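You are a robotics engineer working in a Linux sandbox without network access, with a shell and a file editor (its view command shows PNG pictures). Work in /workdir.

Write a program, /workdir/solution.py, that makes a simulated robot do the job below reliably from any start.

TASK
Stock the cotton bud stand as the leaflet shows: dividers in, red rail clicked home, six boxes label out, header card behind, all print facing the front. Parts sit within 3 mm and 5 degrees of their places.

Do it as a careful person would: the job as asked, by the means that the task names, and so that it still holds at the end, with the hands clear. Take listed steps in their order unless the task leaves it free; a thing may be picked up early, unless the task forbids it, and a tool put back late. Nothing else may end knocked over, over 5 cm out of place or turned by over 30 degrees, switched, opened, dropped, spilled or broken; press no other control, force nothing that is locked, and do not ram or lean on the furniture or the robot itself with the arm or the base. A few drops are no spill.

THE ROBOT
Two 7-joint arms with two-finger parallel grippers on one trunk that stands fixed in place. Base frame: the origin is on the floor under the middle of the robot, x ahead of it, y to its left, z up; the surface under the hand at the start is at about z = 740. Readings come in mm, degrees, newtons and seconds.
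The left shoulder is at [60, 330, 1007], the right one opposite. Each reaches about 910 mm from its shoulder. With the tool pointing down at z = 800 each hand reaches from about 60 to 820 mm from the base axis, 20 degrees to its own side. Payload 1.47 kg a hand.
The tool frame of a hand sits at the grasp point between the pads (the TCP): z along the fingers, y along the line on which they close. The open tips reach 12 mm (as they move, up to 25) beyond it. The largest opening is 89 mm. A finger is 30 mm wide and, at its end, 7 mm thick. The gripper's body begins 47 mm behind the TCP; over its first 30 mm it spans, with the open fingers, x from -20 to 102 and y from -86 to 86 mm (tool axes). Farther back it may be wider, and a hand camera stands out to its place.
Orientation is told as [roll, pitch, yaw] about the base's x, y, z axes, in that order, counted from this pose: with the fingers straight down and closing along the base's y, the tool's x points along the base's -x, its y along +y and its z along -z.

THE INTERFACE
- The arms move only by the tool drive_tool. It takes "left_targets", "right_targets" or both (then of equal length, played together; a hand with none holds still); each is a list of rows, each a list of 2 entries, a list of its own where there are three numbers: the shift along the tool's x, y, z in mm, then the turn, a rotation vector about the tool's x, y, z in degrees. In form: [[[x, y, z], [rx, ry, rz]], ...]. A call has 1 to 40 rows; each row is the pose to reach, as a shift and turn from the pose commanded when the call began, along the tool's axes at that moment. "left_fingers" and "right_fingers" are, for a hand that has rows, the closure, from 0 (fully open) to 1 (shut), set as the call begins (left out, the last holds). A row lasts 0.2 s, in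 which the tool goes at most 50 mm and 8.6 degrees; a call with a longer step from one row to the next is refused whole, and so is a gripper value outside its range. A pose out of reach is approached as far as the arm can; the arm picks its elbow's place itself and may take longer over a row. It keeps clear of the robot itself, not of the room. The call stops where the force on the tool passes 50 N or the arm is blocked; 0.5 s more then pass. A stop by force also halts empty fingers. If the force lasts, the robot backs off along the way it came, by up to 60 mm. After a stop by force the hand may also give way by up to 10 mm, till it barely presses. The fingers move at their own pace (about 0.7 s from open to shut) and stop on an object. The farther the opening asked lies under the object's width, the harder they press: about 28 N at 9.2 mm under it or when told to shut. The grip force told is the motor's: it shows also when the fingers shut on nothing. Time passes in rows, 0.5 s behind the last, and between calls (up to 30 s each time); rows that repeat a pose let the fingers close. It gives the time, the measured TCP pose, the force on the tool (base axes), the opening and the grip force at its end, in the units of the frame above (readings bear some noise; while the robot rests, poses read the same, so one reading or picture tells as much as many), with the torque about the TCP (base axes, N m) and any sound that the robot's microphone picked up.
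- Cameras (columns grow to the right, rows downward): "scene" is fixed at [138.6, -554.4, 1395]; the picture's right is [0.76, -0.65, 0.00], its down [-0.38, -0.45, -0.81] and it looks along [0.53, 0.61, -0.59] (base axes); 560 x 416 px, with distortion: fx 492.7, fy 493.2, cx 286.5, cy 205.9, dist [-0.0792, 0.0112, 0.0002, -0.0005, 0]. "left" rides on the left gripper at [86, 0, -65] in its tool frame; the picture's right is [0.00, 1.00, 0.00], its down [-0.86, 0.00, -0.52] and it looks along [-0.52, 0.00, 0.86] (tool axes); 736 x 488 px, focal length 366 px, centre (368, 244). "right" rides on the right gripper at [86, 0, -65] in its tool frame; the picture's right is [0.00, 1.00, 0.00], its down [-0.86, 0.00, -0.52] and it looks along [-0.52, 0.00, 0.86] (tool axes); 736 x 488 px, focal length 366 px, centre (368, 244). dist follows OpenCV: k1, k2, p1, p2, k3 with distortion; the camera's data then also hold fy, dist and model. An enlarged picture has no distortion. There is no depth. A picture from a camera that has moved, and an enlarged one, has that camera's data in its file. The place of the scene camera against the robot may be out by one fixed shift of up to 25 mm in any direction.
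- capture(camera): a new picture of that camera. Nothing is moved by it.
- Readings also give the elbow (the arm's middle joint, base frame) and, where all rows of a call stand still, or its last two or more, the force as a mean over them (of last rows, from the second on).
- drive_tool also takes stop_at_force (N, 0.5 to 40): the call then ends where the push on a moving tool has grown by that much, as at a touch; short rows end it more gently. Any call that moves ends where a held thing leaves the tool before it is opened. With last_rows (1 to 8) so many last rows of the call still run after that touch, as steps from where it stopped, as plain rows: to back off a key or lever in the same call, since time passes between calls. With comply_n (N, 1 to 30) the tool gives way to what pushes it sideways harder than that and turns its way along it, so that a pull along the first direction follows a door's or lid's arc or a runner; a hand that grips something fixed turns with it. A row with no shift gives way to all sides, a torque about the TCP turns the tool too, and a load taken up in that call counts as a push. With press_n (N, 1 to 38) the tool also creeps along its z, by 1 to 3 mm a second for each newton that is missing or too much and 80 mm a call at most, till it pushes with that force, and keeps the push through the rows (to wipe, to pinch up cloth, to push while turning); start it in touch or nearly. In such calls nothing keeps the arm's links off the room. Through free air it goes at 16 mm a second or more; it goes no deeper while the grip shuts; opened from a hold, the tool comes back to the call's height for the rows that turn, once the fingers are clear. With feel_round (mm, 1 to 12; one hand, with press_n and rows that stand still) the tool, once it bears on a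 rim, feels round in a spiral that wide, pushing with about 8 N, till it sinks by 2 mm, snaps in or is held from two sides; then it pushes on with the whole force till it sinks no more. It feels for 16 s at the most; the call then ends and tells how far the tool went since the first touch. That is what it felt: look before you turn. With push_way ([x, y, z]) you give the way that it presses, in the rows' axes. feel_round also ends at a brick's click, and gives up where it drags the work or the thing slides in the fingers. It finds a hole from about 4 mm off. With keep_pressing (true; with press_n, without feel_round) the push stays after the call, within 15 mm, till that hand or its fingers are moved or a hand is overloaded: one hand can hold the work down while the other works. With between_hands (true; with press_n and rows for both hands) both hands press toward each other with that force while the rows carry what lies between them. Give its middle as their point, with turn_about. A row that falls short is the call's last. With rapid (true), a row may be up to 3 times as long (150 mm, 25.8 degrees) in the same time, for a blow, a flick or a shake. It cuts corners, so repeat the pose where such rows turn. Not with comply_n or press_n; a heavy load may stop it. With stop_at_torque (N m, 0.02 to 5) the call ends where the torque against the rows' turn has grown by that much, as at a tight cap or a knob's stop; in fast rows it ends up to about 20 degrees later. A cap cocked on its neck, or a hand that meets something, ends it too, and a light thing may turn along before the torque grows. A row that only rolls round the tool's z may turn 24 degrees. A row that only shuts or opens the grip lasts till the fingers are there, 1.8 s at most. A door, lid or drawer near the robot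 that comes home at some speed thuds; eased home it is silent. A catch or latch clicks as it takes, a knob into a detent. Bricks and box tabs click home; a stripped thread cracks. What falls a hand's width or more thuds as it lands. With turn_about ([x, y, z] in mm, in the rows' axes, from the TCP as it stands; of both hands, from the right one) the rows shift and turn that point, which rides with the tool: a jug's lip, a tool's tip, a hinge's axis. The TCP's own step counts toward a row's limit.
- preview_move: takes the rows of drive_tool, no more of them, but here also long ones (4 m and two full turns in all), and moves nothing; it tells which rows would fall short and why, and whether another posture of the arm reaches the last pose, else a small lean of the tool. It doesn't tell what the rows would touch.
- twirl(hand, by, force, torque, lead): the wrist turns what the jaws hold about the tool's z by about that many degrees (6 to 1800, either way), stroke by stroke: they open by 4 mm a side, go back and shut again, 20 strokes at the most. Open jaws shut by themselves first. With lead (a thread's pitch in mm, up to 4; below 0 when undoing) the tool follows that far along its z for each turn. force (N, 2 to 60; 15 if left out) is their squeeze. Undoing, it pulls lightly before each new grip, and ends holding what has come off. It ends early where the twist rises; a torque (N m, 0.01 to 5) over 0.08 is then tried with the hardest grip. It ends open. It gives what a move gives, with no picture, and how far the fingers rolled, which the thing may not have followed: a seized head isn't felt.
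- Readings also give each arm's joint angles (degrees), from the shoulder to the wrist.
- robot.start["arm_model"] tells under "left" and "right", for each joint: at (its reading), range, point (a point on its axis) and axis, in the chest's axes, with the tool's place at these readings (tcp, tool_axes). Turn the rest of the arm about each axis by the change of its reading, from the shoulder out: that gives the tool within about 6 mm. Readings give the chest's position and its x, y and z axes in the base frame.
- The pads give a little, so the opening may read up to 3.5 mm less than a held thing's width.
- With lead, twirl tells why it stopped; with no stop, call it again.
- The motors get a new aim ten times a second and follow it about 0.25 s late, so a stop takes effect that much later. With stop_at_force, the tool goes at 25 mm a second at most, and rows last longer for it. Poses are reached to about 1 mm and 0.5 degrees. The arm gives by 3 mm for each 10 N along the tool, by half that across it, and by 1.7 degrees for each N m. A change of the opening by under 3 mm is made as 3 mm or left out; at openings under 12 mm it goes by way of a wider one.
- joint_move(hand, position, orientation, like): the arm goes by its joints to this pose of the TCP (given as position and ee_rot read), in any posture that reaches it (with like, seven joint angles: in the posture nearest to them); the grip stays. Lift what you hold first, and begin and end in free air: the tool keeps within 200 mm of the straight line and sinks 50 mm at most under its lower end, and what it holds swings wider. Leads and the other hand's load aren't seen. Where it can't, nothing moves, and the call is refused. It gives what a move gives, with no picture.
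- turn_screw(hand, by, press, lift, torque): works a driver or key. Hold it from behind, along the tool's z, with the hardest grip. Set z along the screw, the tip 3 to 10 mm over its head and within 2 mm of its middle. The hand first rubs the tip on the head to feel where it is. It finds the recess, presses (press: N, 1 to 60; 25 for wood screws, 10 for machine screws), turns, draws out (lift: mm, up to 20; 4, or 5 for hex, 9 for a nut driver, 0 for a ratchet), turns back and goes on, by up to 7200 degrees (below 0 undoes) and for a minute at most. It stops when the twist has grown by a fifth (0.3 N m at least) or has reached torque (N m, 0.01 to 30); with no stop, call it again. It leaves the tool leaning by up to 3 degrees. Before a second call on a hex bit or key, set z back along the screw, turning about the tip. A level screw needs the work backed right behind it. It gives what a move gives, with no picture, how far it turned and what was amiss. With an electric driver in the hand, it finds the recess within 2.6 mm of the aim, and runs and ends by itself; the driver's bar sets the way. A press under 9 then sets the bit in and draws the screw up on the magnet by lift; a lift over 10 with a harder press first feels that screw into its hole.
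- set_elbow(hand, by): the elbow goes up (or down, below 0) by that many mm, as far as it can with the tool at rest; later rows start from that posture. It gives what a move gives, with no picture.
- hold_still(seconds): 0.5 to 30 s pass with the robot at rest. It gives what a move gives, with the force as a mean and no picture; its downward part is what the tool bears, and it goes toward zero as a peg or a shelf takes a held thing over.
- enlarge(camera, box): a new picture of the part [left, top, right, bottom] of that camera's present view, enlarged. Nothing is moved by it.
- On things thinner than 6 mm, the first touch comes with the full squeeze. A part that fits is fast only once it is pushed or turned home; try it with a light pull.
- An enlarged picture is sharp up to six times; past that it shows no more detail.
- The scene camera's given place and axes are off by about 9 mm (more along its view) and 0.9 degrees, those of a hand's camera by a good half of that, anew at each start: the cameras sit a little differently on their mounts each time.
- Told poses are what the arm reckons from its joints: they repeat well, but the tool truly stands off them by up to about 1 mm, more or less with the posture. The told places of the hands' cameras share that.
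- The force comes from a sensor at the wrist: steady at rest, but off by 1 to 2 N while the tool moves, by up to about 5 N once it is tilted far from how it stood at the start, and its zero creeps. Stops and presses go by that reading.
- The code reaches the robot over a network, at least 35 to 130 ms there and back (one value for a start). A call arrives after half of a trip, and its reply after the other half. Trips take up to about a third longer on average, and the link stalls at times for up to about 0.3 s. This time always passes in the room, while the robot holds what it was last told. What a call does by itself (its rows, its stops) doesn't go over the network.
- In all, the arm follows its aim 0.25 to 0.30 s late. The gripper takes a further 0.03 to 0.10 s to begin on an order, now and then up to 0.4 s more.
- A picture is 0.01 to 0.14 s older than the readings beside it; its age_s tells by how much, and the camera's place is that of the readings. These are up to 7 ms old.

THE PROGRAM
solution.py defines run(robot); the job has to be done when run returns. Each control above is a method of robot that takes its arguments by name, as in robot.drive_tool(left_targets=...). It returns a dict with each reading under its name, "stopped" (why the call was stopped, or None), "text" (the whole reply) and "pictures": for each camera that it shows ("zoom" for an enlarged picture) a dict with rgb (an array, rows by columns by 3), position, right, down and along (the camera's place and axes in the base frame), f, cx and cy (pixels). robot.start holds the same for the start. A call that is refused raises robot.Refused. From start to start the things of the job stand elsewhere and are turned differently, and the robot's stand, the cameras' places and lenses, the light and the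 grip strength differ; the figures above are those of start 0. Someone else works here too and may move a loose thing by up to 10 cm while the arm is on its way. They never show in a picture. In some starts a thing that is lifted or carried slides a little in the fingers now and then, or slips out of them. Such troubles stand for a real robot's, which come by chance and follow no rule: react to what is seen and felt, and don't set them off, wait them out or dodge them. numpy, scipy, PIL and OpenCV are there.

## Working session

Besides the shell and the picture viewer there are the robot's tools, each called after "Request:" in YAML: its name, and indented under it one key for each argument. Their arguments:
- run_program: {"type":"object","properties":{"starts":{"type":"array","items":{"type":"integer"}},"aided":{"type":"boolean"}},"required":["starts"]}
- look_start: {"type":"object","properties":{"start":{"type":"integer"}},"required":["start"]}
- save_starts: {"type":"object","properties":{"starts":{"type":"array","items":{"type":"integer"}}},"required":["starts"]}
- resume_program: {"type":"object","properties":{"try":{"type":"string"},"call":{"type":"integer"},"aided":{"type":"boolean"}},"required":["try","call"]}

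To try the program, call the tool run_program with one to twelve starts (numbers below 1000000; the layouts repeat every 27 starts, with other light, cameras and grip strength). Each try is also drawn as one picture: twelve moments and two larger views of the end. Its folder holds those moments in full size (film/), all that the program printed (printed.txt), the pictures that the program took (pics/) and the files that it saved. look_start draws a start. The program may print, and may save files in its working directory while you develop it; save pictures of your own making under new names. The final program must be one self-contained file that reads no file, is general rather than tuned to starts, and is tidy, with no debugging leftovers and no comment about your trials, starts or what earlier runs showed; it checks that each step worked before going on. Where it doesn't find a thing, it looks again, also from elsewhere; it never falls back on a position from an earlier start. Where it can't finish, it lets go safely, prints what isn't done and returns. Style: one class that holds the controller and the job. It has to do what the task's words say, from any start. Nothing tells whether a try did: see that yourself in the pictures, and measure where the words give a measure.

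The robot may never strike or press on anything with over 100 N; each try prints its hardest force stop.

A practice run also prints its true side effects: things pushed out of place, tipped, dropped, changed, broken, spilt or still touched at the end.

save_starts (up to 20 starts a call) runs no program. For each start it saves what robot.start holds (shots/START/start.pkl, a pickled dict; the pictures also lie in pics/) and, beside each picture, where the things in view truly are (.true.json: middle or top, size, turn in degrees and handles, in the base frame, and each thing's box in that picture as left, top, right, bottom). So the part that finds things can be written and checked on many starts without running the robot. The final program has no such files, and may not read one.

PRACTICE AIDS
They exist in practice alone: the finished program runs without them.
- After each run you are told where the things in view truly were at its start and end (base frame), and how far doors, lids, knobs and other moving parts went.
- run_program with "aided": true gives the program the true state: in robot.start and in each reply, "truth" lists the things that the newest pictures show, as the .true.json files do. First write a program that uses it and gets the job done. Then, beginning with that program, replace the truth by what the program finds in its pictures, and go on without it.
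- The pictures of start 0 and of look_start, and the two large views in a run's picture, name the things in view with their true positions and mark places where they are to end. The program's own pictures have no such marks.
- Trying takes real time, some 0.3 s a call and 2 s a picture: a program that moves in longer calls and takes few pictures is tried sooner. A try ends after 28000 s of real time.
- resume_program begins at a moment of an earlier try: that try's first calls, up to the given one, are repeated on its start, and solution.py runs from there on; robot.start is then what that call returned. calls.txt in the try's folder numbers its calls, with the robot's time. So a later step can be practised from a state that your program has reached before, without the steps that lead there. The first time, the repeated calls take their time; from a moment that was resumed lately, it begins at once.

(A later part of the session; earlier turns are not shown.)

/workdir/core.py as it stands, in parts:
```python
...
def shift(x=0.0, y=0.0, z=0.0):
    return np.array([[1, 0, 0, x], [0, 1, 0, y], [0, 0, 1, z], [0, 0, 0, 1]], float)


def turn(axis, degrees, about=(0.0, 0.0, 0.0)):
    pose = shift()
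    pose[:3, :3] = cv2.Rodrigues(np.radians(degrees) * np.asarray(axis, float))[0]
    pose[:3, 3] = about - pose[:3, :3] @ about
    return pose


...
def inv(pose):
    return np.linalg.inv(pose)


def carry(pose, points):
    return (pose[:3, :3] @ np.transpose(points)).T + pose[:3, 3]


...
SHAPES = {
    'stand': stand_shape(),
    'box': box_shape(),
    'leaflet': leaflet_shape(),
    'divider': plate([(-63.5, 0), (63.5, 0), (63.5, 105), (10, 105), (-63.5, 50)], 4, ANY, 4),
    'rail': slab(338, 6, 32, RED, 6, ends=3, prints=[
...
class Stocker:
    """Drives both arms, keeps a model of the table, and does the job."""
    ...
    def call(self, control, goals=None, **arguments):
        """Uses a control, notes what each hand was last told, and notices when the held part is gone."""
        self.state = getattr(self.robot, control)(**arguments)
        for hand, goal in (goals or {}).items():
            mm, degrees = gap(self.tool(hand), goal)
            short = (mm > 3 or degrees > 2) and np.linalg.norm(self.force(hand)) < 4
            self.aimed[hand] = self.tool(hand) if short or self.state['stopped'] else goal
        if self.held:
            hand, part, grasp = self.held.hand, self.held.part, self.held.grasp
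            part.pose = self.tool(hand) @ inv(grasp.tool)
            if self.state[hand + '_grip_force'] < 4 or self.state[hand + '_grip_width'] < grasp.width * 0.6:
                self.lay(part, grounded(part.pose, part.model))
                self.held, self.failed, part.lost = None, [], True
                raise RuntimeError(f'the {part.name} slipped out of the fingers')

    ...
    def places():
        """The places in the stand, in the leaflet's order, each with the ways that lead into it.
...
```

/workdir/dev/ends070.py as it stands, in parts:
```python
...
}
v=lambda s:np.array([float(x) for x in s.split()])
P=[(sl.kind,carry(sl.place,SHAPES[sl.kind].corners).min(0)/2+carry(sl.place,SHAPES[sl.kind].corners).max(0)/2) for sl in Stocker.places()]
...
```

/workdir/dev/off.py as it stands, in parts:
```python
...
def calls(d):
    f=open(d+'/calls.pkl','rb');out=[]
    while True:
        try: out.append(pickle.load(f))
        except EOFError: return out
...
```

Request:
run_program:
  starts: [211,212,213,214,215,216,217,218,219,220,221,222]

```text
start 211: the program ran to its end; ended at 917 s after 525 calls; force stops 0; side effects: none; picture: runs/071_start211/film.png
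truly, at the start (base frame, mm): cotton bud stand middle [689.0, 96.0, 780.0], turned -87.0 degrees; lane divider middle [735.0, 458.0, 798.0], turned 2.0 degrees; lane divider middle [737.0, -277.0, 798.0], turned 6.0 degrees; header card middle [733.0, 499.0, 841.0], turned 2.0 degrees; new bud box middle [434.0, 284.0, 778.0], turned 82.0 degrees; new bud box middle [668.0, 351.0, 778.0], turned 99.0 degrees; new bud box middle [772.0, 360.0, 778.0], turned -91.0 degrees; new bud box middle [557.0, -161.0, 778.0], turned 79.0 degrees; new bud box middle [640.0, -166.0, 778.0], turned -75.0 degrees; new bud box middle [794.0, -161.0, 778.0], turned -63.0 degrees; price rail middle [526.0, 96.0, 761.0], turned -84.0 degrees; price card middle [340.0, 780.0, 776.0], turned 180.0 degrees; large wash carton middle [450.0, 778.0, 807.0], turned -96.0 degrees; price card rest middle [340.0, 780.0, 751.0], turned -180.0 degrees; small cream carton middle [550.0, 780.0, 785.0], turned -177.0 degrees; rail rest middle [526.0, 96.0, 747.0], turned -84.0 degrees
truly, at the end (base frame, mm): cotton bud stand middle [688.0, 95.0, 780.0], turned -86.0 degrees; lane divider middle [683.0, 153.0, 799.0], turned 4.0 degrees; lane divider middle [690.0, 38.0, 799.0], turned 4.0 degrees; header card middle [761.0, 100.0, 871.0], turned -86.0 degrees; new bud box middle [705.0, 212.0, 844.0], turned -86.0 degrees; new bud box middle [712.0, 97.0, 844.0], turned -86.0 degrees; new bud box middle [635.0, 207.0, 796.0], turned -86.0 degrees; new bud box middle [644.0, 92.0, 796.0], turned -86.0 degrees; new bud box middle [718.0, -18.0, 844.0], turned -86.0 degrees; new bud box middle [653.0, -23.0, 796.0], turned -86.0 degrees; price rail middle [618.0, 91.0, 762.0], turned -86.0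 degrees; almond tester middle [570.0, -435.0, 792.0], turned -10.0 degrees
Setback: the box 5 slipped out of the fingers.
Setback: the box 3 slipped out of the fingers.
The stand is stocked.

start 212: the program ran to its end; ended at 822 s after 450 calls; force stops 0; side effects: none; picture: runs/071_start212/film.png
truly, at the start (base frame, mm): cotton bud stand middle [693.0, 108.0, 780.0], turned -92.0 degrees; lane divider middle [769.0, 508.0, 798.0], turned 6.0 degrees; lane divider middle [732.0, -297.0, 798.0], turned -13.0 degrees; header card middle [765.0, 548.0, 841.0], turned 6.0 degrees; new bud box middle [535.0, 369.0, 778.0], turned -69.0 degrees; new bud box middle [624.0, 388.0, 778.0], turned 83.0 degrees; new bud box middle [707.0, 380.0, 778.0], turned -80.0 degrees; new bud box middle [544.0, -191.0, 778.0], turned 56.0 degrees; new bud box middle [658.0, -167.0, 778.0], turned 80.0 degrees; new bud box middle [760.0, -179.0, 778.0], turned -94.0 degrees; price rail middle [518.0, 91.0, 761.0], turned -84.0 degrees; price card middle [340.0, 780.0, 776.0], turned 180.0 degrees; large wash carton middle [450.0, 778.0, 807.0], turned -96.0 degrees; price card rest middle [340.0, 780.0, 751.0], turned -180.0 degrees; small cream carton middle [550.0, 780.0, 785.0], turned -177.0 degrees; almond ticket middle [530.0, -585.0, 771.0], turned -90.0 degrees
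truly, at the end (base frame, mm): cotton bud stand middle [682.0, 105.0, 780.0], turned -88.0 degrees; lane divider middle [678.0, 163.0, 799.0], turned 2.0 degrees; lane divider middle [682.0, 48.0, 799.0], turned 2.0 degrees; header card middle [756.0, 109.0, 871.0], turned -88.0 degrees; new bud box middle [706.0, 106.0, 844.0], turned -87.0 degrees; new bud box middle [712.0, -9.0, 844.0], turned -88.0 degrees; new bud box middle [703.0, 221.0, 844.0], turned -88.0 degrees; new bud box middle [638.0, 103.0, 796.0], turned -87.0 degrees; new bud box middle [641.0, -11.0, 796.0], turned -88.0 degrees; new bud box middle [634.0, 217.0, 796.0], turned -88.0 degrees; price rail middle [612.0, 102.0, 762.0], turned -88.0 degrees; almond tester middle [570.0, -435.0, 792.0], turned -10.0 degrees
The stand is stocked.

start 213: the program ran to its end; ended at 823 s after 430 calls; force stops 0; side effects: none; picture: runs/071_start213/film.png
truly, at the start (base frame, mm): cotton bud stand middle [639.0, -57.0, 780.0], turned -87.0 degrees; lane divider middle [643.0, 358.0, 798.0], turned 20.0 degrees; lane divider middle [582.0, -449.0, 798.0], turned 30.0 degrees; header card middle [629.0, 396.0, 841.0], turned 20.0 degrees; new bud box middle [548.0, 234.0, 778.0], turned -94.0 degrees; new bud box middle [624.0, 209.0, 778.0], turned 82.0 degrees; new bud box middle [796.0, 170.0, 778.0], turned -69.0 degrees; new bud box middle [445.0, -301.0, 778.0], turned 72.0 degrees; new bud box middle [578.0, -318.0, 778.0], turned -92.0 degrees; new bud box middle [698.0, -306.0, 778.0], turned -88.0 degrees; price rail middle [484.0, -41.0, 761.0], turned -95.0 degrees; rail rest middle [484.0, -41.0, 747.0], turned -95.0 degrees; card rest middle [636.0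, 377.0, 755.0], turned 20.0 degrees; divider rest middle [582.0, -449.0, 755.0], turned 30.0 degrees
truly, at the end (base frame, mm): cotton bud stand middle [639.0, -57.0, 780.0], turned -87.0 degrees; lane divider middle [634.0, 0.0, 799.0], turned 3.0 degrees; lane divider middle [641.0, -114.0, 799.0], turned 3.0 degrees; header card middle [709.0, -53.0, 871.0], turned -87.0 degrees; new bud box middle [658.0, 60.0, 844.0], turned -87.0 degrees; new bud box middle [594.0, -59.0, 796.0], turned -87.0 degrees; new bud box middle [599.0, -173.0, 796.0], turned -87.0 degrees; new bud box middle [588.0, 57.0, 796.0], turned -88.0 degrees; new bud box middle [663.0, -56.0, 844.0], turned -87.0 degrees; new bud box middle [669.0, -171.0, 844.0], turned -87.0 degrees; price rail middle [569.0, -60.0, 762.0], turned -87.0 degrees
The stand is stocked.

start 214: the program ran to its end; ended at 864 s after 456 calls; force stops 0; side effects: none; picture: runs/071_start214/film.png
truly, at the start (base frame, mm): cotton bud stand middle [624.0, 111.0, 780.0], turned -93.0 degrees; lane divider middle [519.0, 487.0, 798.0], turned -4.0 degrees; lane divider middle [649.0, -315.0, 798.0], turned 18.0 degrees; header card middle [522.0, 528.0, 841.0], turned -4.0 degrees; new bud box middle [533.0, 363.0, 778.0], turned -89.0 degrees; new bud box middle [613.0, 380.0, 778.0], turned 111.0 degrees; new bud box middle [704.0, 364.0, 778.0], turned -102.0 degrees; new bud box middle [521.0, -169.0, 778.0], turned 66.0 degrees; new bud box middle [614.0, -192.0, 778.0], turned -91.0 degrees; new bud box middle [804.0, -140.0, 778.0], turned 177.0 degrees; price rail middle [458.0, 97.0, 761.0], turned -99.0 degrees; large wash carton middle [400.0, 778.0, 807.0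], turned -96.0 degrees; rail rest middle [458.0, 97.0, 747.0], turned -99.0 degrees; price card middle [290.0, 780.0, 776.0], turned 180.0 degrees; price card rest middle [290.0, 780.0, 751.0], turned -180.0 degrees; small cream carton middle [500.0, 780.0, 785.0], turned -177.0 degrees
truly, at the end (base frame, mm): cotton bud stand middle [624.0, 111.0, 780.0], turned -93.0 degrees; lane divider middle [625.0, 168.0, 799.0], turned -3.0 degrees; lane divider middle [620.0, 54.0, 799.0], turned -3.0 degrees; header card middle [697.0, 107.0, 871.0], turned -93.0 degrees; new bud box middle [649.0, 110.0, 844.0], turned -93.0 degrees; new bud box middle [579.0, 113.0, 796.0], turned -93.0 degrees; new bud box middle [655.0, 225.0, 844.0], turned -93.0 degrees; new bud box middle [574.0, -1.0, 796.0], turned -93.0 degrees; new bud box middle [643.0, -5.0, 844.0], turned -93.0 degrees; new bud box middle [584.0, 228.0, 796.0], turned -93.0 degrees; price rail middle [554.0, 115.0, 762.0], turned -93.0 degrees; almond tester middle [520.0, -435.0, 792.0], turned -10.0 degrees; wild fig tester middle [605.0, -425.0, 792.0], turned -78.0 degrees
Setback: the box 2 is not where it was.
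The stand is stocked.

start 215: the program ran to its end; ended at 763 s after 425 calls; force stops 0; side effects: none; picture: runs/071_start215/film.png
truly, at the start (base frame, mm): cotton bud stand middle [658.0, 43.0, 780.0], turned -84.0 degrees; lane divider middle [516.0, 419.0, 798.0], turned -4.0 degrees; lane divider middle [612.0, -340.0, 798.0], turned 4.0 degrees; header card middle [519.0, 460.0, 841.0], turned -4.0 degrees; new bud box middle [494.0, 321.0, 778.0], turned -71.0 degrees; new bud box middle [610.0, 316.0, 778.0], turned 99.0 degrees; new bud box middle [720.0, 353.0, 778.0], turned -64.0 degrees; new bud box middle [501.0, -194.0, 778.0], turned 92.0 degrees; new bud box middle [586.0, -222.0, 778.0], turned -114.0 degrees; new bud box middle [751.0, -233.0, 778.0], turned -51.0 degrees; price rail middle [464.0, 64.0, 761.0], turned -105.0 degrees; rail rest middle [464.0, 64.0, 747.0], turned -105.0 degrees; card rest middle [517.0, 439.0, 755.0], turned -4.0 degrees
truly, at the end (base frame, mm): cotton bud stand middle [658.0, 43.0, 780.0], turned -84.0 degrees; lane divider middle [651.0, 100.0, 799.0], turned 6.0 degrees; lane divider middle [663.0, -14.0, 799.0], turned 6.0 degrees; header card middle [727.0, 51.0, 871.0], turned -84.0 degrees; new bud box middle [671.0, 160.0, 844.0], turned -84.0 degrees; new bud box middle [614.0, 37.0, 796.0], turned -84.0 degrees; new bud box middle [684.0, 45.0, 844.0], turned -84.0 degrees; new bud box middle [603.0, 153.0, 796.0], turned -84.0 degrees; new bud box middle [696.0, -68.0, 844.0], turned -84.0 degrees; new bud box middle [626.0, -76.0, 796.0], turned -84.0 degrees; price rail middle [589.0, 35.0, 762.0], turned -84.0 degrees; almond tester middle [520.0, -485.0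, 792.0], turned -10.0 degrees; card rest middle [517.0, 438.0, 755.0], turned -4.0 degrees
The stand is stocked.

start 216: the program ran to its end; ended at 829 s after 447 calls; force stops 0; side effects: none; picture: runs/071_start216/film.png
truly, at the start (base frame, mm): cotton bud stand middle [636.0, 110.0, 780.0], turned -93.0 degrees; lane divider middle [631.0, 505.0, 798.0], turned -17.0 degrees; lane divider middle [619.0, -329.0, 798.0], turned -3.0 degrees; header card middle [643.0, 544.0, 841.0], turned -17.0 degrees; new bud box middle [482.0, 357.0, 778.0], turned -167.0 degrees; new bud box middle [593.0, 369.0, 778.0], turned 103.0 degrees; new bud box middle [668.0, 378.0, 778.0], turned -84.0 degrees; new bud box middle [518.0, -187.0, 778.0], turned -27.0 degrees; new bud box middle [630.0, -176.0, 778.0], turned 98.0 degrees; new bud box middle [814.0, -159.0, 778.0], turned -120.0 degrees; price rail middle [463.0, 114.0, 761.0], turned -82.0 degrees; rail rest middle [463.0, 114.0, 747.0], turned -82.0 degrees; divider rest middle [619.0, -329.0, 755.0], turned -3.0 degrees; almond tester middle [520.0, -435.0, 792.0], turned -10.0 degrees; wild fig tester middle [605.0, -425.0, 792.0], turned -78.0 degrees
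truly, at the end (base frame, mm): cotton bud stand middle [636.0, 110.0, 780.0], turned -93.0 degrees; lane divider middle [637.0, 168.0, 799.0], turned -3.0 degrees; lane divider middle [633.0, 53.0, 799.0], turned -3.0 degrees; header card middle [706.0, 107.0, 871.0], turned -93.0 degrees; new bud box middle [667.0, 225.0, 844.0], turned -93.0 degrees; new bud box middle [596.0, 227.0, 796.0], turned -93.0 degrees; new bud box middle [661.0, 109.0, 844.0], turned -93.0 degrees; new bud box middle [656.0, -5.0, 844.0], turned -93.0 degrees; new bud box middle [593.0, 113.0, 796.0], turned -93.0 degrees; new bud box middle [588.0, -3.0, 796.0], turned -93.0 degrees; price rail middle [566.0, 114.0, 762.0], turned -93.0 degrees; almond tester middle [520.0, -435.0, 792.0], turned -10.0 degrees; wild fig tester middle [605.0, -425.0, 792.0], turned -78.0 degrees
The stand is stocked.

start 217: the program ran to its end; ended at 770 s after 425 calls; force stops 0; side effects: none; picture: runs/071_start217/film.png
truly, at the start (base frame, mm): cotton bud stand middle [671.0, 47.0, 780.0], turned -84.0 degrees; lane divider middle [589.0, -339.0, 798.0], turned -13.0 degrees; header card middle [699.0, 501.0, 841.0], turned 21.0 degrees; new bud box middle [435.0, 305.0, 778.0], turned -82.0 degrees; new bud box middle [515.0, 301.0, 778.0], turned 92.0 degrees; new bud box middle [640.0, 325.0, 778.0], turned -79.0 degrees; new bud box middle [441.0, -208.0, 778.0], turned 80.0 degrees; new bud box middle [627.0, -224.0, 778.0], turned -86.0 degrees; new bud box middle [735.0, -262.0, 778.0], turned -59.0 degrees; price rail middle [465.0, 49.0, 761.0], turned -75.0 degrees; large wash carton middle [400.0, 728.0, 807.0], turned -96.0 degrees; price card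 middle [290.0, 730.0, 776.0], turned -180.0 degrees; price card rest middle [290.0, 730.0, 751.0], turned -180.0 degrees; small cream carton middle [500.0, 730.0, 785.0], turned -177.0 degrees; almond ticket middle [480.0, -635.0, 771.0], turned -90.0 degrees; wild fig ticket middle [480.0, -710.0, 771.0], turned -90.0 degrees
truly, at the end (base frame, mm): cotton bud stand middle [671.0, 47.0, 780.0], turned -84.0 degrees; lane divider middle [663.0, 103.0, 799.0], turned 6.0 degrees; lane divider middle [676.0, -10.0, 799.0], turned 6.0 degrees; header card middle [740.0, 54.0, 871.0], turned -84.0 degrees; new bud box middle [695.0, 50.0, 844.0], turned -84.0 degrees; new bud box middle [613.0, 156.0, 796.0], turned -84.0 degrees; new bud box middle [683.0, 163.0, 844.0], turned -84.0 degrees; new bud box middle [641.0, -72.0, 796.0], turned -84.0 degrees; new bud box middle [708.0, -65.0, 844.0], turned -84.0 degrees; new bud box middle [626.0, 42.0, 796.0], turned -84.0 degrees; price rail middle [601.0, 39.0, 762.0], turned -84.0 degrees; almond tester middle [520.0, -485.0, 792.0], turned -10.0 degrees; divider rest middle [589.0, -339.0, 755.0], turned -13.0 degrees
The stand is stocked.

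start 218: the program ran to its end; ended at 912 s after 536 calls; force stops 0; side effects: none; picture: runs/071_start218/film.png
truly, at the start (base frame, mm): cotton bud stand middle [692.0, 90.0, 780.0], turned -96.0 degrees; lane divider middle [593.0, 492.0, 798.0], turned -14.0 degrees; lane divider middle [631.0, -330.0, 798.0], turned -21.0 degrees; header card middle [603.0, 531.0, 841.0], turned -14.0 degrees; new bud box middle [428.0, 302.0, 778.0], turned -77.0 degrees; new bud box middle [609.0, 367.0, 778.0], turned 101.0 degrees; new bud box middle [753.0, 352.0, 778.0], turned -95.0 degrees; new bud box middle [454.0, -168.0, 778.0], turned 84.0 degrees; new bud box middle [564.0, -189.0, 778.0], turned -127.0 degrees; new bud box middle [685.0, -174.0, 778.0], turned -139.0 degrees; price rail middle [527.0, 101.0, 761.0], turned -84.0 degrees; rail rest middle [527.0, 101.0, 747.0], turned -84.0 degrees; divider rest middle [631.0, -330.0, 755.0], turned -21.0 degrees; almond tester middle [520.0, -435.0, 792.0], turned -10.0 degrees; wild fig tester middle [605.0, -425.0, 792.0], turned -78.0 degrees
truly, at the end (base frame, mm): cotton bud stand middle [674.0, 88.0, 780.0], turned -89.0 degrees; lane divider middle [673.0, 146.0, 799.0], turned 0.0 degrees; lane divider middle [673.0, 31.0, 799.0], turned 1.0 degrees; header card middle [744.0, 89.0, 871.0], turned -89.0 degrees; new bud box middle [700.0, 89.0, 844.0], turned -89.0 degrees; new bud box middle [629.0, 203.0, 796.0], turned -89.0 degrees; new bud box middle [699.0, 204.0, 844.0], turned -89.0 degrees; new bud box middle [631.0, -27.0, 796.0], turned -89.0 degrees; new bud box middle [631.0, 88.0, 796.0], turned -89.0 degrees; new bud box middle [700.0, -26.0,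 844.0], turned -89.0 degrees; price rail middle [604.0, 87.0, 762.0], turned -89.0 degrees; almond tester middle [520.0, -435.0, 792.0], turned -10.0 degrees; wild fig tester middle [605.0, -425.0, 792.0], turned -78.0 degrees
Setback: the rail slipped out of the fingers.
Setback: the rail is not to be found.
Setback: the box 5 is not where it was.
The stand is stocked.

start 219: the program ran to its end; ended at 879 s after 447 calls; force stops 0; side effects: none; picture: runs/071_start219/film.png
truly, at the start (base frame, mm): cotton bud stand middle [633.0, -50.0, 780.0], turned -89.0 degrees; lane divider middle [685.0, 366.0, 798.0], turned 16.0 degrees; lane divider middle [742.0, -439.0, 798.0], turned -30.0 degrees; header card middle [674.0, 405.0, 841.0], turned 16.0 degrees; new bud box middle [476.0, 215.0, 778.0], turned -83.0 degrees; new bud box middle [563.0, 227.0, 778.0], turned 72.0 degrees; new bud box middle [800.0, 216.0, 778.0], turned 31.0 degrees; new bud box middle [503.0, -302.0, 778.0], turned 64.0 degrees; new bud box middle [606.0, -354.0, 778.0], turned -86.0 degrees; new bud box middle [695.0, -299.0, 778.0], turned -109.0 degrees; price rail middle [459.0, -37.0, 761.0], turned -81.0 degrees; rail rest middle [459.0, -37.0, 747.0], turned -81.0 degrees; card rest middle [680.0, 385.0, 755.0], turned 16.0 degrees
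truly, at the end (base frame, mm): cotton bud stand middle [633.0, -50.0, 780.0], turned -89.0 degrees; lane divider middle [631.0, 7.0, 799.0], turned 1.0 degrees; lane divider middle [633.0, -108.0, 798.0], turned 1.0 degrees; header card middle [704.0, -49.0, 871.0], turned -89.0 degrees; new bud box middle [656.0, 65.0, 844.0], turned -89.0 degrees; new bud box middle [588.0, -51.0, 796.0], turned -89.0 degrees; new bud box middle [592.0, -166.0, 796.0], turned -89.0 degrees; new bud box middle [586.0, 63.0, 796.0], turned -89.0 degrees; new bud box middle [660.0, -166.0, 844.0], turned -89.0 degrees; new bud box middle [658.0, -50.0, 844.0], turned -89.0 degrees; price rail middle [563.0, -52.0, 762.0], turned -89.0 degrees
Setback: not all boxes are to be seen.
Setback: the right hand did not get through.
The stand is stocked.

start 220: the program ran to its end; ended at 800 s after 441 calls; force stops 0; side effects: none; picture: runs/071_start220/film.png
truly, at the start (base frame, mm): cotton bud stand middle [679.0, 33.0, 780.0], turned -93.0 degrees; lane divider middle [595.0, -375.0, 798.0], turned 17.0 degrees; header card middle [727.0, 491.0, 841.0], turned 26.0 degrees; new bud box middle [518.0, 348.0, 778.0], turned -131.0 degrees; new bud box middle [613.0, 289.0, 778.0], turned 90.0 degrees; new bud box middle [771.0, 316.0, 778.0], turned -94.0 degrees; new bud box middle [470.0, -210.0, 778.0], turned 62.0 degrees; new bud box middle [586.0, -235.0, 778.0], turned -81.0 degrees; new bud box middle [739.0, -227.0, 778.0], turned -72.0 degrees; price rail middle [517.0, 72.0, 761.0], turned -80.0 degrees; large wash carton middle [400.0, 728.0, 807.0], turned -96.0 degrees; price card middle [290.0, 730.0, 776.0], turned -180.0 degrees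; price card rest middle [290.0, 730.0, 751.0], turned -180.0 degrees; small cream carton middle [500.0, 730.0, 785.0], turned -177.0 degrees; bamboo tray middle [393.0, 898.0, 755.0], turned -90.0 degrees; divider rest middle [595.0, -375.0, 755.0], turned 17.0 degrees
truly, at the end (base frame, mm): cotton bud stand middle [671.0, 32.0, 780.0], turned -90.0 degrees; lane divider middle [670.0, 89.0, 799.0], turned 0.0 degrees; lane divider middle [669.0, -26.0, 799.0], turned 0.0 degrees; header card middle [741.0, 32.0, 871.0], turned -90.0 degrees; new bud box middle [696.0, 32.0, 844.0], turned -90.0 degrees; new bud box middle [696.0, 147.0, 844.0], turned -90.0 degrees; new bud box middle [627.0, -83.0, 796.0], turned -90.0 degrees; new bud box middle [625.0, 147.0, 796.0], turned -90.0 degrees; new bud box middle [696.0, -83.0, 844.0], turned -90.0 degrees; new bud box middle [626.0, 32.0, 796.0], turned -90.0 degrees; price rail middle [601.0, 32.0, 762.0], turned -90.0 degrees; almond tester middle [520.0, -485.0, 792.0], turned -10.0 degrees
The stand is stocked.

start 221: the program ran to its end; ended at 985 s after 516 calls; force stops 0; side effects: none; picture: runs/071_start221/film.png
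truly, at the start (base frame, mm): cotton bud stand middle [655.0, 134.0, 780.0], turned -95.0 degrees; lane divider middle [649.0, 548.0, 798.0], turned -4.0 degrees; lane divider middle [725.0, -267.0, 798.0], turned -20.0 degrees; header card middle [652.0, 589.0, 841.0], turned -4.0 degrees; new bud box middle [526.0, 424.0, 778.0], turned -106.0 degrees; new bud box middle [618.0, 440.0, 778.0], turned 65.0 degrees; new bud box middle [802.0, 391.0, 778.0], turned -85.0 degrees; new bud box middle [477.0, -121.0, 778.0], turned 59.0 degrees; new bud box middle [615.0, -123.0, 778.0], turned -106.0 degrees; new bud box middle [709.0, -141.0, 778.0], turned -68.0 degrees; price rail middle [516.0, 140.0, 761.0], turned -89.0 degrees; rail rest middle [516.0, 140.0, 747.0], turned -89.0 degrees; almond tester middle [520.0, -385.0, 792.0], turned -10.0 degrees; wild fig tester middle [605.0, -375.0, 792.0], turned -78.0 degrees; divider rest middle [725.0, -267.0, 755.0], turned -20.0 degrees; olive leaf tester middle [690.0, -385.0, 792.0], turned -110.0 degrees
truly, at the end (base frame, mm): cotton bud stand middle [655.0, 134.0, 780.0], turned -95.0 degrees; lane divider middle [659.0, 192.0, 799.0], turned -5.0 degrees; lane divider middle [648.0, 78.0, 799.0], turned -5.0 degrees; header card middle [726.0, 128.0, 871.0], turned -95.0 degrees; new bud box middle [680.0, 132.0, 844.0], turned -95.0 degrees; new bud box middle [690.0, 246.0, 844.0], turned -95.0 degrees; new bud box middle [599.0, 24.0, 796.0], turned -95.0 degrees; new bud box middle [621.0, 252.0, 796.0], turned -96.0 degrees; new bud box middle [669.0, 18.0, 844.0], turned -95.0 degrees; new bud box middle [611.0, 139.0, 796.0], turned -95.0 degrees; price rail middle [585.0, 141.0, 762.0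], turned -95.0 degrees; almond tester middle [520.0, -385.0, 792.0], turned -10.0 degrees; wild fig tester middle [605.0, -375.0, 792.0], turned -78.0 degrees; almond ticket middle [480.0, -535.0, 771.0], turned -90.0 degrees
Setback: the box 3 slipped out of the fingers.
Setback: the box 2 slipped out of the fingers.
The stand is stocked.

start 222: the program ran to its end; ended at 928 s after 470 calls; force stops 0; side effects: none; picture: runs/071_start222/film.png
truly, at the start (base frame, mm): cotton bud stand middle [656.0, 108.0, 780.0], turned -97.0 degrees; lane divider middle [524.0, 493.0, 798.0], turned 13.0 degrees; lane divider middle [484.0, -268.0, 798.0], turned 10.0 degrees; header card middle [514.0, 533.0, 841.0], turned 13.0 degrees; new bud box middle [438.0, 358.0, 778.0], turned -96.0 degrees; new bud box middle [521.0, 367.0, 778.0], turned 97.0 degrees; new bud box middle [832.0, 336.0, 778.0], turned -93.0 degrees; new bud box middle [461.0, -156.0, 778.0], turned -162.0 degrees; new bud box middle [615.0, -173.0, 778.0], turned -93.0 degrees; new bud box middle [713.0, -176.0, 778.0], turned 129.0 degrees; price rail middle [494.0, 82.0, 761.0], turned -83.0 degrees; divider rest middle [484.0, -268.0, 755.0], turned 10.0 degrees; rail rest middle [494.0, 82.0, 747.0], turned -83.0 degrees; card rest middle [519.0, 513.0, 755.0], turned 13.0 degrees; almond tester middle [520.0, -435.0, 792.0], turned -10.0 degrees; wild fig tester middle [605.0, -425.0, 792.0], turned -78.0 degrees
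truly, at the end (base frame, mm): cotton bud stand middle [653.0, 107.0, 780.0], turned -96.0 degrees; lane divider middle [657.0, 164.0, 799.0], turned -6.0 degrees; lane divider middle [646.0, 51.0, 799.0], turned -6.0 degrees; header card middle [723.0, 101.0, 871.0], turned -96.0 degrees; new bud box middle [677.0, 104.0, 844.0], turned -96.0 degrees; new bud box middle [689.0, 219.0, 844.0], turned -96.0 degrees; new bud box middle [596.0, -2.0, 796.0], turned -96.0 degrees; new bud box middle [666.0, -9.0, 844.0], turned -96.0 degrees; new bud box middle [608.0, 112.0, 796.0], turned -96.0 degrees; new bud box middle [619.0, 226.0, 796.0], turned -96.0 degrees; price rail middle [583.0, 114.0, 762.0], turned -96.0 degrees; almond tester middle [520.0, -435.0, 792.0], turned -10.0 degrees; divider rest middle [484.0, -268.0, 755.0], turned 10.0 degrees; wild fig tester middle [605.0, -425.0, 792.0], turned -78.0 degrees
Setback: the left hand did not get through.
Setback: the left hand did not get through.
The stand is stocked.
```

```bash
cd /workdir && export OMP_NUM_THREADS=1 OPENBLAS_NUM_THREADS=1 && python - <<'EOF'
s=open('dev/ends070.py').read()
a=s.index('E={');b=s.index('v=lambda')
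E='''E={
211:("688 95 -86",["683 153 799 4","690 38 799 4"],"761 100 871 -86",["705 212 844 -86","712 97 844 -86","635 207 796 -86","644 92 796 -86","718 -18 844 -86","653 -23 796 -86"],"618 91 762 -86"),
212:("682 105 -88",["678 163 799 2","682 48 799 2"],"756 109 871 -88",["706 106 844 -87","712 -9 844 -88","703 221 844 -88","638 103 796 -87","641 -11 796 -88","634 217 796 -88"],"612 102 762 -88"),
213:("639 -57 -87",["634 0 799 3","641 -114 799 3"],"709 -53 871 -87",["658 60 844 -87","594 -59 796 -87","599 -173 796 -87","588 57 796 -88","663 -56 844 -87","669 -171 844 -87"],"569 -60 762 -87"),
214:("624 111 -93",["625 168 799 -3","620 54 799 -3"],"697 107 871 -93",["649 110 844 -93","579 113 796 -93","655 225 844 -93","574 -1 796 -93","643 -5 844 -93","584 228 796 -93"],"554 115 762 -93"),
215:("658 43 -84",["651 100 799 6","663 -14 799 6"],"727 51 871 -84",["671 160 844 -84","614 37 796 -84","684 45 844 -84","603 153 796 -84","696 -68 844 -84","626 -76 796 -84"],"589 35 762 -84"),
216:("636 110 -93",["637 168 799 -3","633 53 799 -3"],"706 107 871 -93",["667 225 844 -93","596 227 796 -93","661 109 844 -93","656 -5 844 -93","593 113 796 -93","588 -3 796 -93"],"566 114 762 -93"),
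217:("671 47 -84",["663 103 799 6","676 -10 799 6"],"740 54 871 -84",["695 50 844 -84","613 156 796 -84","683 163 844 -84","641 -72 796 -84","708 -65 844 -84","626 42 796 -84"],"601 39 762 -84"),
218:("674 88 -89",["673 146 799 0","673 31 799 1"],"744 89 871 -89",["700 89 844 -89","629 203 796 -89","699 204 844 -89","631 -27 796 -89","631 88 796 -89","700 -26 844 -89"],"604 87 762 -89"),
219:("633 -50 -89",["631 7 799 1","633 -108 798 1"],"704 -49 871 -89",["656 65 844 -89","588 -51 796 -89","592 -166 796 -89","586 63 796 -89","660 -166 844 -89","658 -50 844 -89"],"563 -52 762 -89"),
220:("671 32 -90",["670 89 799 0","669 -26 799 0"],"741 32 871 -90",["696 32 844 -90","696 147 844 -90","627 -83 796 -90","625 147 796 -90","696 -83 844 -90","626 32 796 -90"],"601 32 762 -90"),
221:("655 134 -95",["659 192 799 -5","648 78 799 -5"],"726 128 871 -95",["680 132 844 -95","690 246 844 -95","599 24 796 -95","621 252 796 -96","669 18 844 -95","611 139 796 -95"],"585 141 762 -95"),
222:("653 107 -96",["657 164 799 -6","646 51 799 -6"],"723 101 871 -96",["677 104 844 -96","689 219 844 -96","596 -2 796 -96","666 -9 844 -96","608 112 796 -96","619 226 796 -96"],"583 114 762 -96"),
}
'''
open('dev/ends071.py','w').write(s[:a]+E+s[b:])
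EOF
python -m dev.ends071 | tail -12; for n in 070_start205 071_start219 071_start222; do echo == $n; cat runs/$n/printed.txt; head -3 runs/$n/calls.txt; grep -n -i "stop\|block\|short" runs/$n/calls.txt | head -3; done
```

```text
211 worst 2.8 mm 0 deg d(0,0,0) d(-1,1,0) r(-1,0,0) b(0,-1,0) b(0,0,0) b(0,-3,0) b(0,0,0) b(0,-1,0) b(0,1,0) c(0,2,0)
212 worst 3.1 mm 1 deg d(-1,0,0) d(-1,0,0) r(1,0,0) b(0,-1,0) b(0,0,0) b(0,1,0) b(0,0,0) b(1,0,0) b(-1,-1,0) c(-1,3,0)
213 worst 2.7 mm 1 deg d(0,1,0) d(0,0,0) r(-1,0,0) b(0,-1,0) b(-1,0,0) b(0,-1,0) b(0,-1,0) b(-1,-1,0) b(-1,-2,0) c(0,-1,0)
214 worst 2.4 mm 0 deg d(0,1,1) d(1,0,1) r(0,0,0) b(0,0,0) b(0,0,0) b(0,0,0) b(0,-1,0) b(0,-2,0) b(-1,0,0) c(0,2,0)
215 worst 2.0 mm 0 deg d(0,1,0) d(0,1,0) r(1,1,0) b(1,1,0) b(0,0,0) b(-1,1,0) b(1,-1,0) b(0,0,0) b(0,-1,0) c(-1,-2,0)
216 worst 2.4 mm 0 deg d(0,2,1) d(0,0,1) r(0,0,0) b(0,0,0) b(-1,0,0) b(-1,1,0) b(-1,1,0) b(0,-2,0) b(0,2,0) c(-1,-1,0)
217 worst 2.7 mm 0 deg d(0,1,0) d(1,-1,0) r(1,0,0) b(0,-1,0) b(1,-1,0) b(0,0,0) b(0,-2,0) b(1,-3,0) b(0,1,0) c(0,-2,0)
218 worst 2.2 mm 1 deg d(-1,0,1) d(-1,2,1) r(0,0,0) b(-1,1,0) b(0,2,0) b(-1,-1,0) b(-1,1,0) b(-1,1,0) b(-1,-1,0) c(0,-1,0)
219 worst 1.9 mm 0 deg d(0,1,0) d(0,1,1) r(1,0,0) b(0,0,0) b(1,0,0) b(1,0,0) b(0,-1,0) b(1,-1,0) b(0,1,0) c(0,0,0)
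220 worst 2.3 mm 0 deg d(0,0,0) d(0,1,0) r(0,0,0) b(0,0,0) b(0,0,0) b(0,0,0) b(0,-1,0) b(0,-2,0) b(0,0,0) c(0,-1,0)
221 worst 2.6 mm 1 deg d(-1,0,1) d(-1,1,1) r(-1,0,0) b(0,0,0) b(0,0,0) b(-1,-1,0) b(-1,-1,0) b(1,0,0) b(-1,-3,0) c(0,0,0)
222 worst 2.6 mm 0 deg d(-1,0,0) d(0,0,0) r(0,0,0) b(0,-1,0) b(0,-1,0) b(-1,0,0) b(0,-2,0) b(0,-3,0) b(-1,-2,0) c(-1,-1,0)
== 070_start205
Setback: the left hand did not get through.
The stand is stocked.
1 3.6 s joint_move
2 4.7 s hold_still
3 4.8 s capture
== 071_start219
Setback: not all boxes are to be seen.
Setback: the right hand did not get through.
The stand is stocked.
1 3.5 s joint_move
2 4.6 s hold_still
3 4.7 s capture
== 071_start222
Setback: the left hand did not get through.
Setback: the left hand did not get through.
The stand is stocked.
1 2.4 s joint_move
2 4.7 s joint_move
3 5.7 s hold_still
```

View /workdir/runs/071_start222/film.png

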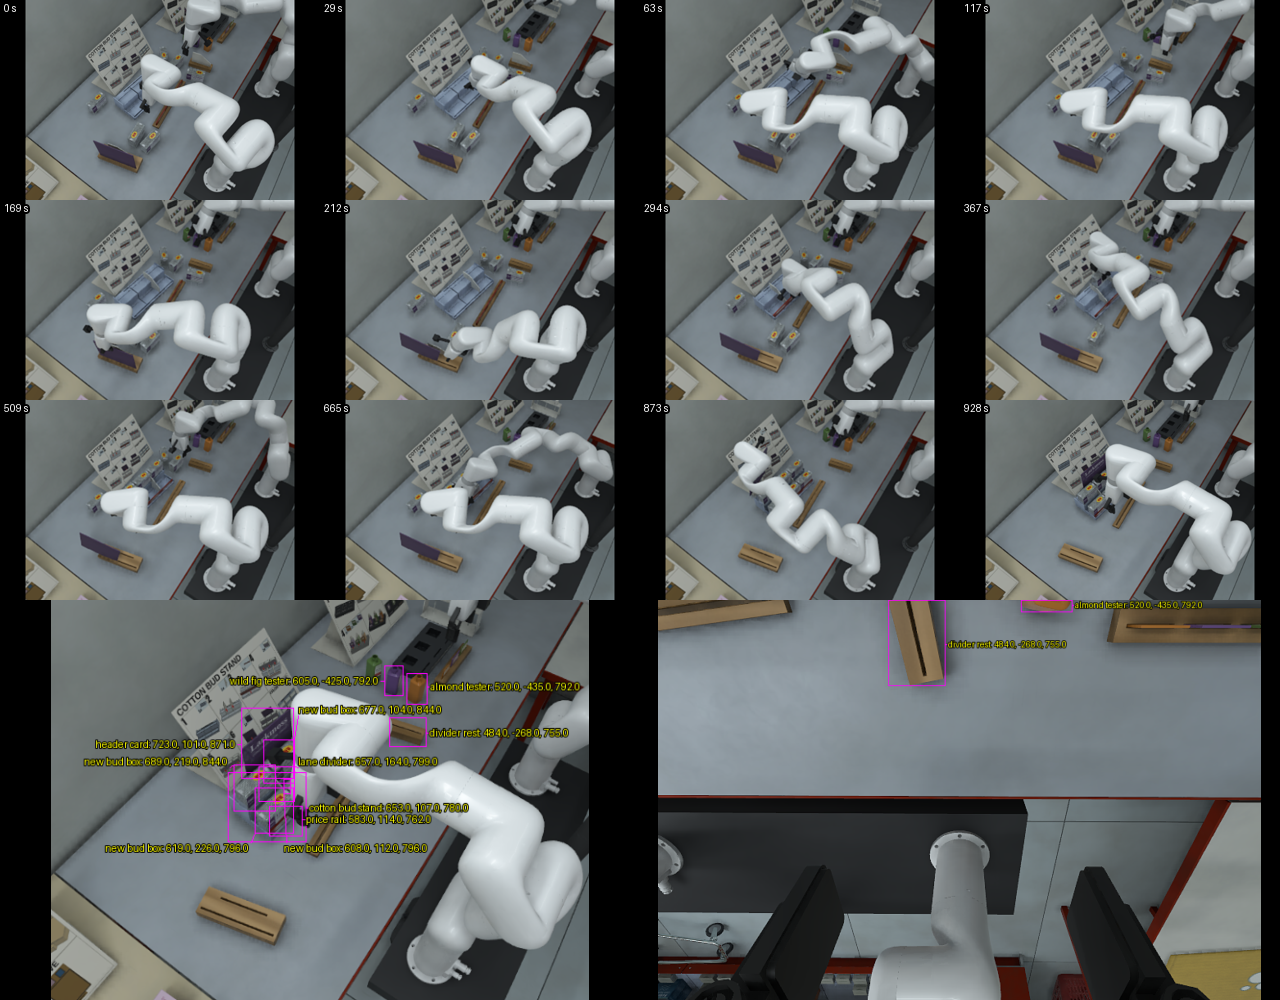

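```bash
cd /workdir && export OMP_NUM_THREADS=1 OPENBLAS_NUM_THREADS=1 && cat dev/off.py | head -40; cat > dev/boxtrace.py <<'EOF'
from dev.off import *
"""trace of each box's last approach: true offset from its place, call by call"""
P=[(sl.kind,carry(sl.place,SHAPES[sl.kind].corners).min(0)/2+carry(sl.place,SHAPES[sl.kind].corners).max(0)/2) for sl in Stocker.places()]
d=sys.argv[1];k=int(sys.argv[2]);C=calls(d);last=None
for i,c in enumerate(C[1:],1):
    r=c[2]
    if not isinstance(r,dict) or not r.get('truth'): continue
    T=r['truth'];st=[t for t in T if 'stand' in t['name']]
    if not st: continue
    st=st[0];S=shift(*st['centre'][:2],740)@turn(Z,st['yaw'])
    cs=[(carry(inv(S),t['centre'])-P[k][1],t) for t in T if P[k][0] in t['name']]
    if not cs: continue
    o,t=min(cs,key=lambda e:np.linalg.norm(e[0]))
    if np.linalg.norm(o[:2])<25 and o[2]<130:
        key=(tuple(o.round(1)),t['tilt'])
        if key!=last: print(i,c[0],[a for a in c[1] if 'fingers' in a or 'force' in a],o.round(1),'tilt',t['tilt'],r.get('left_grip_width'),r.get('right_grip_width'),r.get('stopped'))
        last=key
EOF
for k in 6 7 8; do echo slot $k; python -m dev.boxtrace runs/069_start190 $k | cut -c1-170; done
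```

```text
import sys,time,pickle;sys.path.insert(0,'.')
from core import *
np.set_printoptions(precision=2,suppress=True,linewidth=200)
def calls(d):
    f=open(d+'/calls.pkl','rb');out=[]
    while True:
        try: out.append(pickle.load(f))
        except EOFError: return out
def alltruth(C):
    T={}
    for c in [C[0]]+[c[2] for c in C[1:]]:
        for t in (c.get('truth') if isinstance(c,dict) else None) or []: T[t['name'],tuple(t['centre'])]=t
    return list(T.values())
def load(d):
    C=calls(d);s=Stocker(Record(start=C[0],Refused=ValueError));V,s.white,_=pickle.load(open(d+'/views.pkl','rb'))
    V=[Record(**dict(v,image=(v['image']/s.white[v['hand']]).astype('f4'))) for v in V]
    return s,V,alltruth(C)
def desc(t):
    p=t.pose;e=Rotation.from_matrix(p[:3,:3]).as_euler('xyz',degrees=True)
    return f'{t.name} {p[:3,3].round(1)} {e.round(1)} s={t.score:.2f} n={t.count}'
def draw(s,view,things,scale=1):
    im=np.clip(view.image*s.white[view.hand],0,255).astype('u1')[:,:,::-1].copy();im=cv2.resize(im,None,fx=scale,fy=scale,interpolation=cv2.INTER_CUBIC)
    sol=np.vstack([solids_of(things),view.hands])
    for t in things:
        seen=s.sight(t,view,sol);k=s.framed(view,seen.pixels)
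        if not k.any(): continue
        seen=Record(**{a:b[k] for a,b in vars(seen).items()});o,w=s.match(view,seen,2)
        for p,g in zip(seen.pixels,(np.abs(o)<1)&(w>.02)): cv2.circle(im,tuple(((p+.5)*scale-.5).round().astype(int).tolist()),1 if scale>1 else 0,(0,255,0) if g else (0,0,255),-1)
    return im
def restore(d,snapfile,base=None):
    """a Stocker as in a snapshot, and the calls by their number"""
    C=calls('runs/'+d);D=pickle.load(open('runs/'+snapfile,'rb'));s=Stocker(Record(start=D.pop('start0'),Refused=ValueError));vars(s).update(D)
    first=int(open(f'runs/{d}/log.txt').readline().split()[0])
    L=[l for l in open(f'runs/{d}/log.txt') if l[0].isdigit() and l.split()[1]!='#']
    return s,{int(l.split()[0]):c for l,c in zip(L,C[1:])}
def view_at(s,K,n):
    name,kw,r=K[n];m=n
    while K[m][0] in('capture','enlarge'): m-=1
    s.state=K[m][2];start=s.robot.start
    s.robot=Record(start=start,capture=lambda **k:r,enlarge=lambda **k:r,Refused=ValueError)
slot 6
292 drive_tool ['stop_at_force'] [-0.  -4.6 82. ] tilt 10 88.8 42.8 None
294 drive_tool ['stop_at_force'] [-0.  -4.6 23. ] tilt 10 88.8 42.8 None
295 drive_tool ['stop_at_force'] [-0.  -4.6  4. ] tilt 10 88.8 42.8 None
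296 drive_tool ['stop_at_force'] [ 0.8 -5.7  4. ] tilt 10 88.8 42.8 None
297 drive_tool ['stop_at_force'] [ 0.8 -5.7  3. ] tilt 11 88.8 42.8 None
299 drive_tool ['right_fingers'] [ 0.3 -1.6  0. ] tilt 0 88.8 65.2 None
300 drive_tool [] [ 1.2 -2.7  0. ] tilt 0 88.8 65.2 None
slot 7
323 drive_tool ['stop_at_force'] [ 0.3 -5.6 82. ] tilt 10 42.8 88.8 None
325 drive_tool ['stop_at_force'] [ 0.3 -5.6 22. ] tilt 10 42.8 88.8 None
326 drive_tool ['stop_at_force'] [ 1.4 -4.7  4. ] tilt 10 42.8 88.8 None
327 drive_tool ['stop_at_force'] [ 0.2 -6.6  5. ] tilt 11 42.8 88.8 None
328 drive_tool ['stop_at_force'] [ 0.2 -6.6  4. ] tilt 11 42.8 88.8 None
329 drive_tool ['stop_at_force'] [ 1.3 -5.7  3. ] tilt 10 42.8 88.8 stopped in row 2 (left hand): the force on the tool changed by as much as was asked; the commanded pos
330 drive_tool ['left_fingers'] [ 0.7 -1.6  0. ] tilt 0 65.2 88.8 None
slot 8
355 drive_tool ['stop_at_force'] [ 0.5 -4.7 81. ] tilt 10 88.8 42.8 None
356 drive_tool ['stop_at_force'] [ 0.5 -4.7 82. ] tilt 10 88.8 42.8 None
357 drive_tool ['stop_at_force'] [ 0.5 -4.7 23. ] tilt 10 88.8 42.8 None
358 drive_tool ['stop_at_force'] [ 0.5 -4.7  3. ] tilt 10 88.8 42.8 None
359 drive_tool ['stop_at_force'] [ 0.4 -5.7  4. ] tilt 10 88.8 42.8 None
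360 drive_tool ['stop_at_force'] [ 0.4 -5.7  3. ] tilt 11 88.8 42.8 None
361 drive_tool ['stop_at_force'] [ 0.4 -5.7  3. ] tilt 10 88.8 42.8 stopped in row 3 (right hand): the force on the tool changed by as much as was asked; the commanded po
362 drive_tool ['right_fingers'] [ 0.8 -1.7  0. ] tilt 0 88.8 65.2 None
```

```bash
cd /workdir && export OMP_NUM_THREADS=1 OPENBLAS_NUM_THREADS=1 && cat > dev/boxstats.py <<'EOF'
from dev.off import *
"""by row and lean: true y of a box before release (front lower edge, from its place), after opening, after withdrawal, at the end"""
P=[(sl.kind,carry(sl.place,SHAPES[sl.kind].corners).min(0)/2+carry(sl.place,SHAPES[sl.kind].corners).max(0)/2) for sl in Stocker.places()]
def off(T,k):
    st=[t for t in T if 'stand' in t['name']]
    if not st: return None
    st=st[0];S=shift(*st['centre'][:2],740)@turn(Z,st['yaw'])
    cs=[(carry(inv(S),t['centre'])-P[k][1],t) for t in T if P[k][0] in t['name']]
    return min(cs,key=lambda e:np.linalg.norm(e[0])) if cs else None
rows=[]
for d in sys.argv[1:]:
    try: C=[c for c in calls(d)[1:] if isinstance(c[2],dict) and c[2].get('truth')]
    except Exception: continue
    if not C: continue
    for k in range(3,9):
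        O=[off(c[2]['truth'],k) for c in C]
        for i in range(2,len(C)-2):
            f=[a for a in C[i][1] if 'fingers' in a]
            if f and all(O[j] is not None for j in(i-1,i,i+1)) and np.linalg.norm(O[i-1][0])<12 and O[i-4] is not None and C[i-1][2].get(f[0].replace('fingers','grip_force'),0)>4 and O[-1] is not None and np.linalg.norm(O[-1][0])<5 and any(o is not None and o[0][2]>15 for o in O[i-8:i]):
                lean=O[i-1][1]['tilt'];a=np.radians(lean)
                edge=O[i-1][0][1]-21.5*np.cos(a)+38*np.sin(a)+21.5
                rows.append((k>5,lean,edge,O[i][0][1],O[i+1][0][1],O[-1][0][1],O[-1][0][0],O[i-1][0][0],k));break
rows=np.array(rows);pickle.dump(rows,open('dev/boxstats.pkl','wb'))
for front in(0,1):
    for lo,hi in((0,1),(2,4),(5,7),(8,9),(10,11),(12,14),(15,18),(19,30)):
        r=rows[(rows[:,0]==front)&(rows[:,1]>=lo)&(rows[:,1]<=hi)]
        if len(r): print('front' if front else 'back ',f'lean {lo}-{hi} n={len(r):3d}','mean y: edge/open/away/end',r[:,2:6].mean(0).round(1),'sd end',r[:,5].std().round(1),'min',r[:,5].min().round(1),'max',r[:,5].max().round(1),'x mean/sd',r[:,6].mean().round(1),r[:,6].std().round(1))
EOF
ls -d runs/06[0-9]_* | wc -l; time python -m dev.boxstats runs/06[0-9]_* runs/05[0-9]_* 2>&1 | tail -20
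```

```text
32
back  lean 0-1 n=114 mean y: edge/open/away/end [0.2 0.2 0.2 0.2] sd end 0.7 min -1.9 max 1.4 x mean/sd -0.2 0.6
back  lean 2-4 n=  5 mean y: edge/open/away/end [ 0.8 -0.2 -0.2 -0.2] sd end 1.0 min -1.8 max 1.2 x mean/sd -0.1 0.3
back  lean 5-7 n=  9 mean y: edge/open/away/end [ 0.8 -0.9 -0.9 -0.9] sd end 0.7 min -1.7 max 0.8 x mean/sd -0.3 0.6
front lean 0-1 n=  5 mean y: edge/open/away/end [1.5 1.2 1.2 1.4] sd end 0.5 min 0.4 max 1.7 x mean/sd -0.4 0.8
front lean 5-7 n=  8 mean y: edge/open/away/end [ 1.2 -0.4 -0.4 -0.4] sd end 1.4 min -2.4 max 1.7 x mean/sd 0.1 0.4
front lean 8-9 n= 56 mean y: edge/open/away/end [ 1.1 -0.8 -0.4 -0.4] sd end 1.1 min -2.4 max 1.6 x mean/sd -0.3 0.9
front lean 10-11 n= 65 mean y: edge/open/away/end [ 1.9 -1.1 -1.2 -1.2] sd end 0.9 min -2.7 max 2.6 x mean/sd 0.1 0.8
real	0m13.299s
user	0m10.990s
sys	0m2.165s
```

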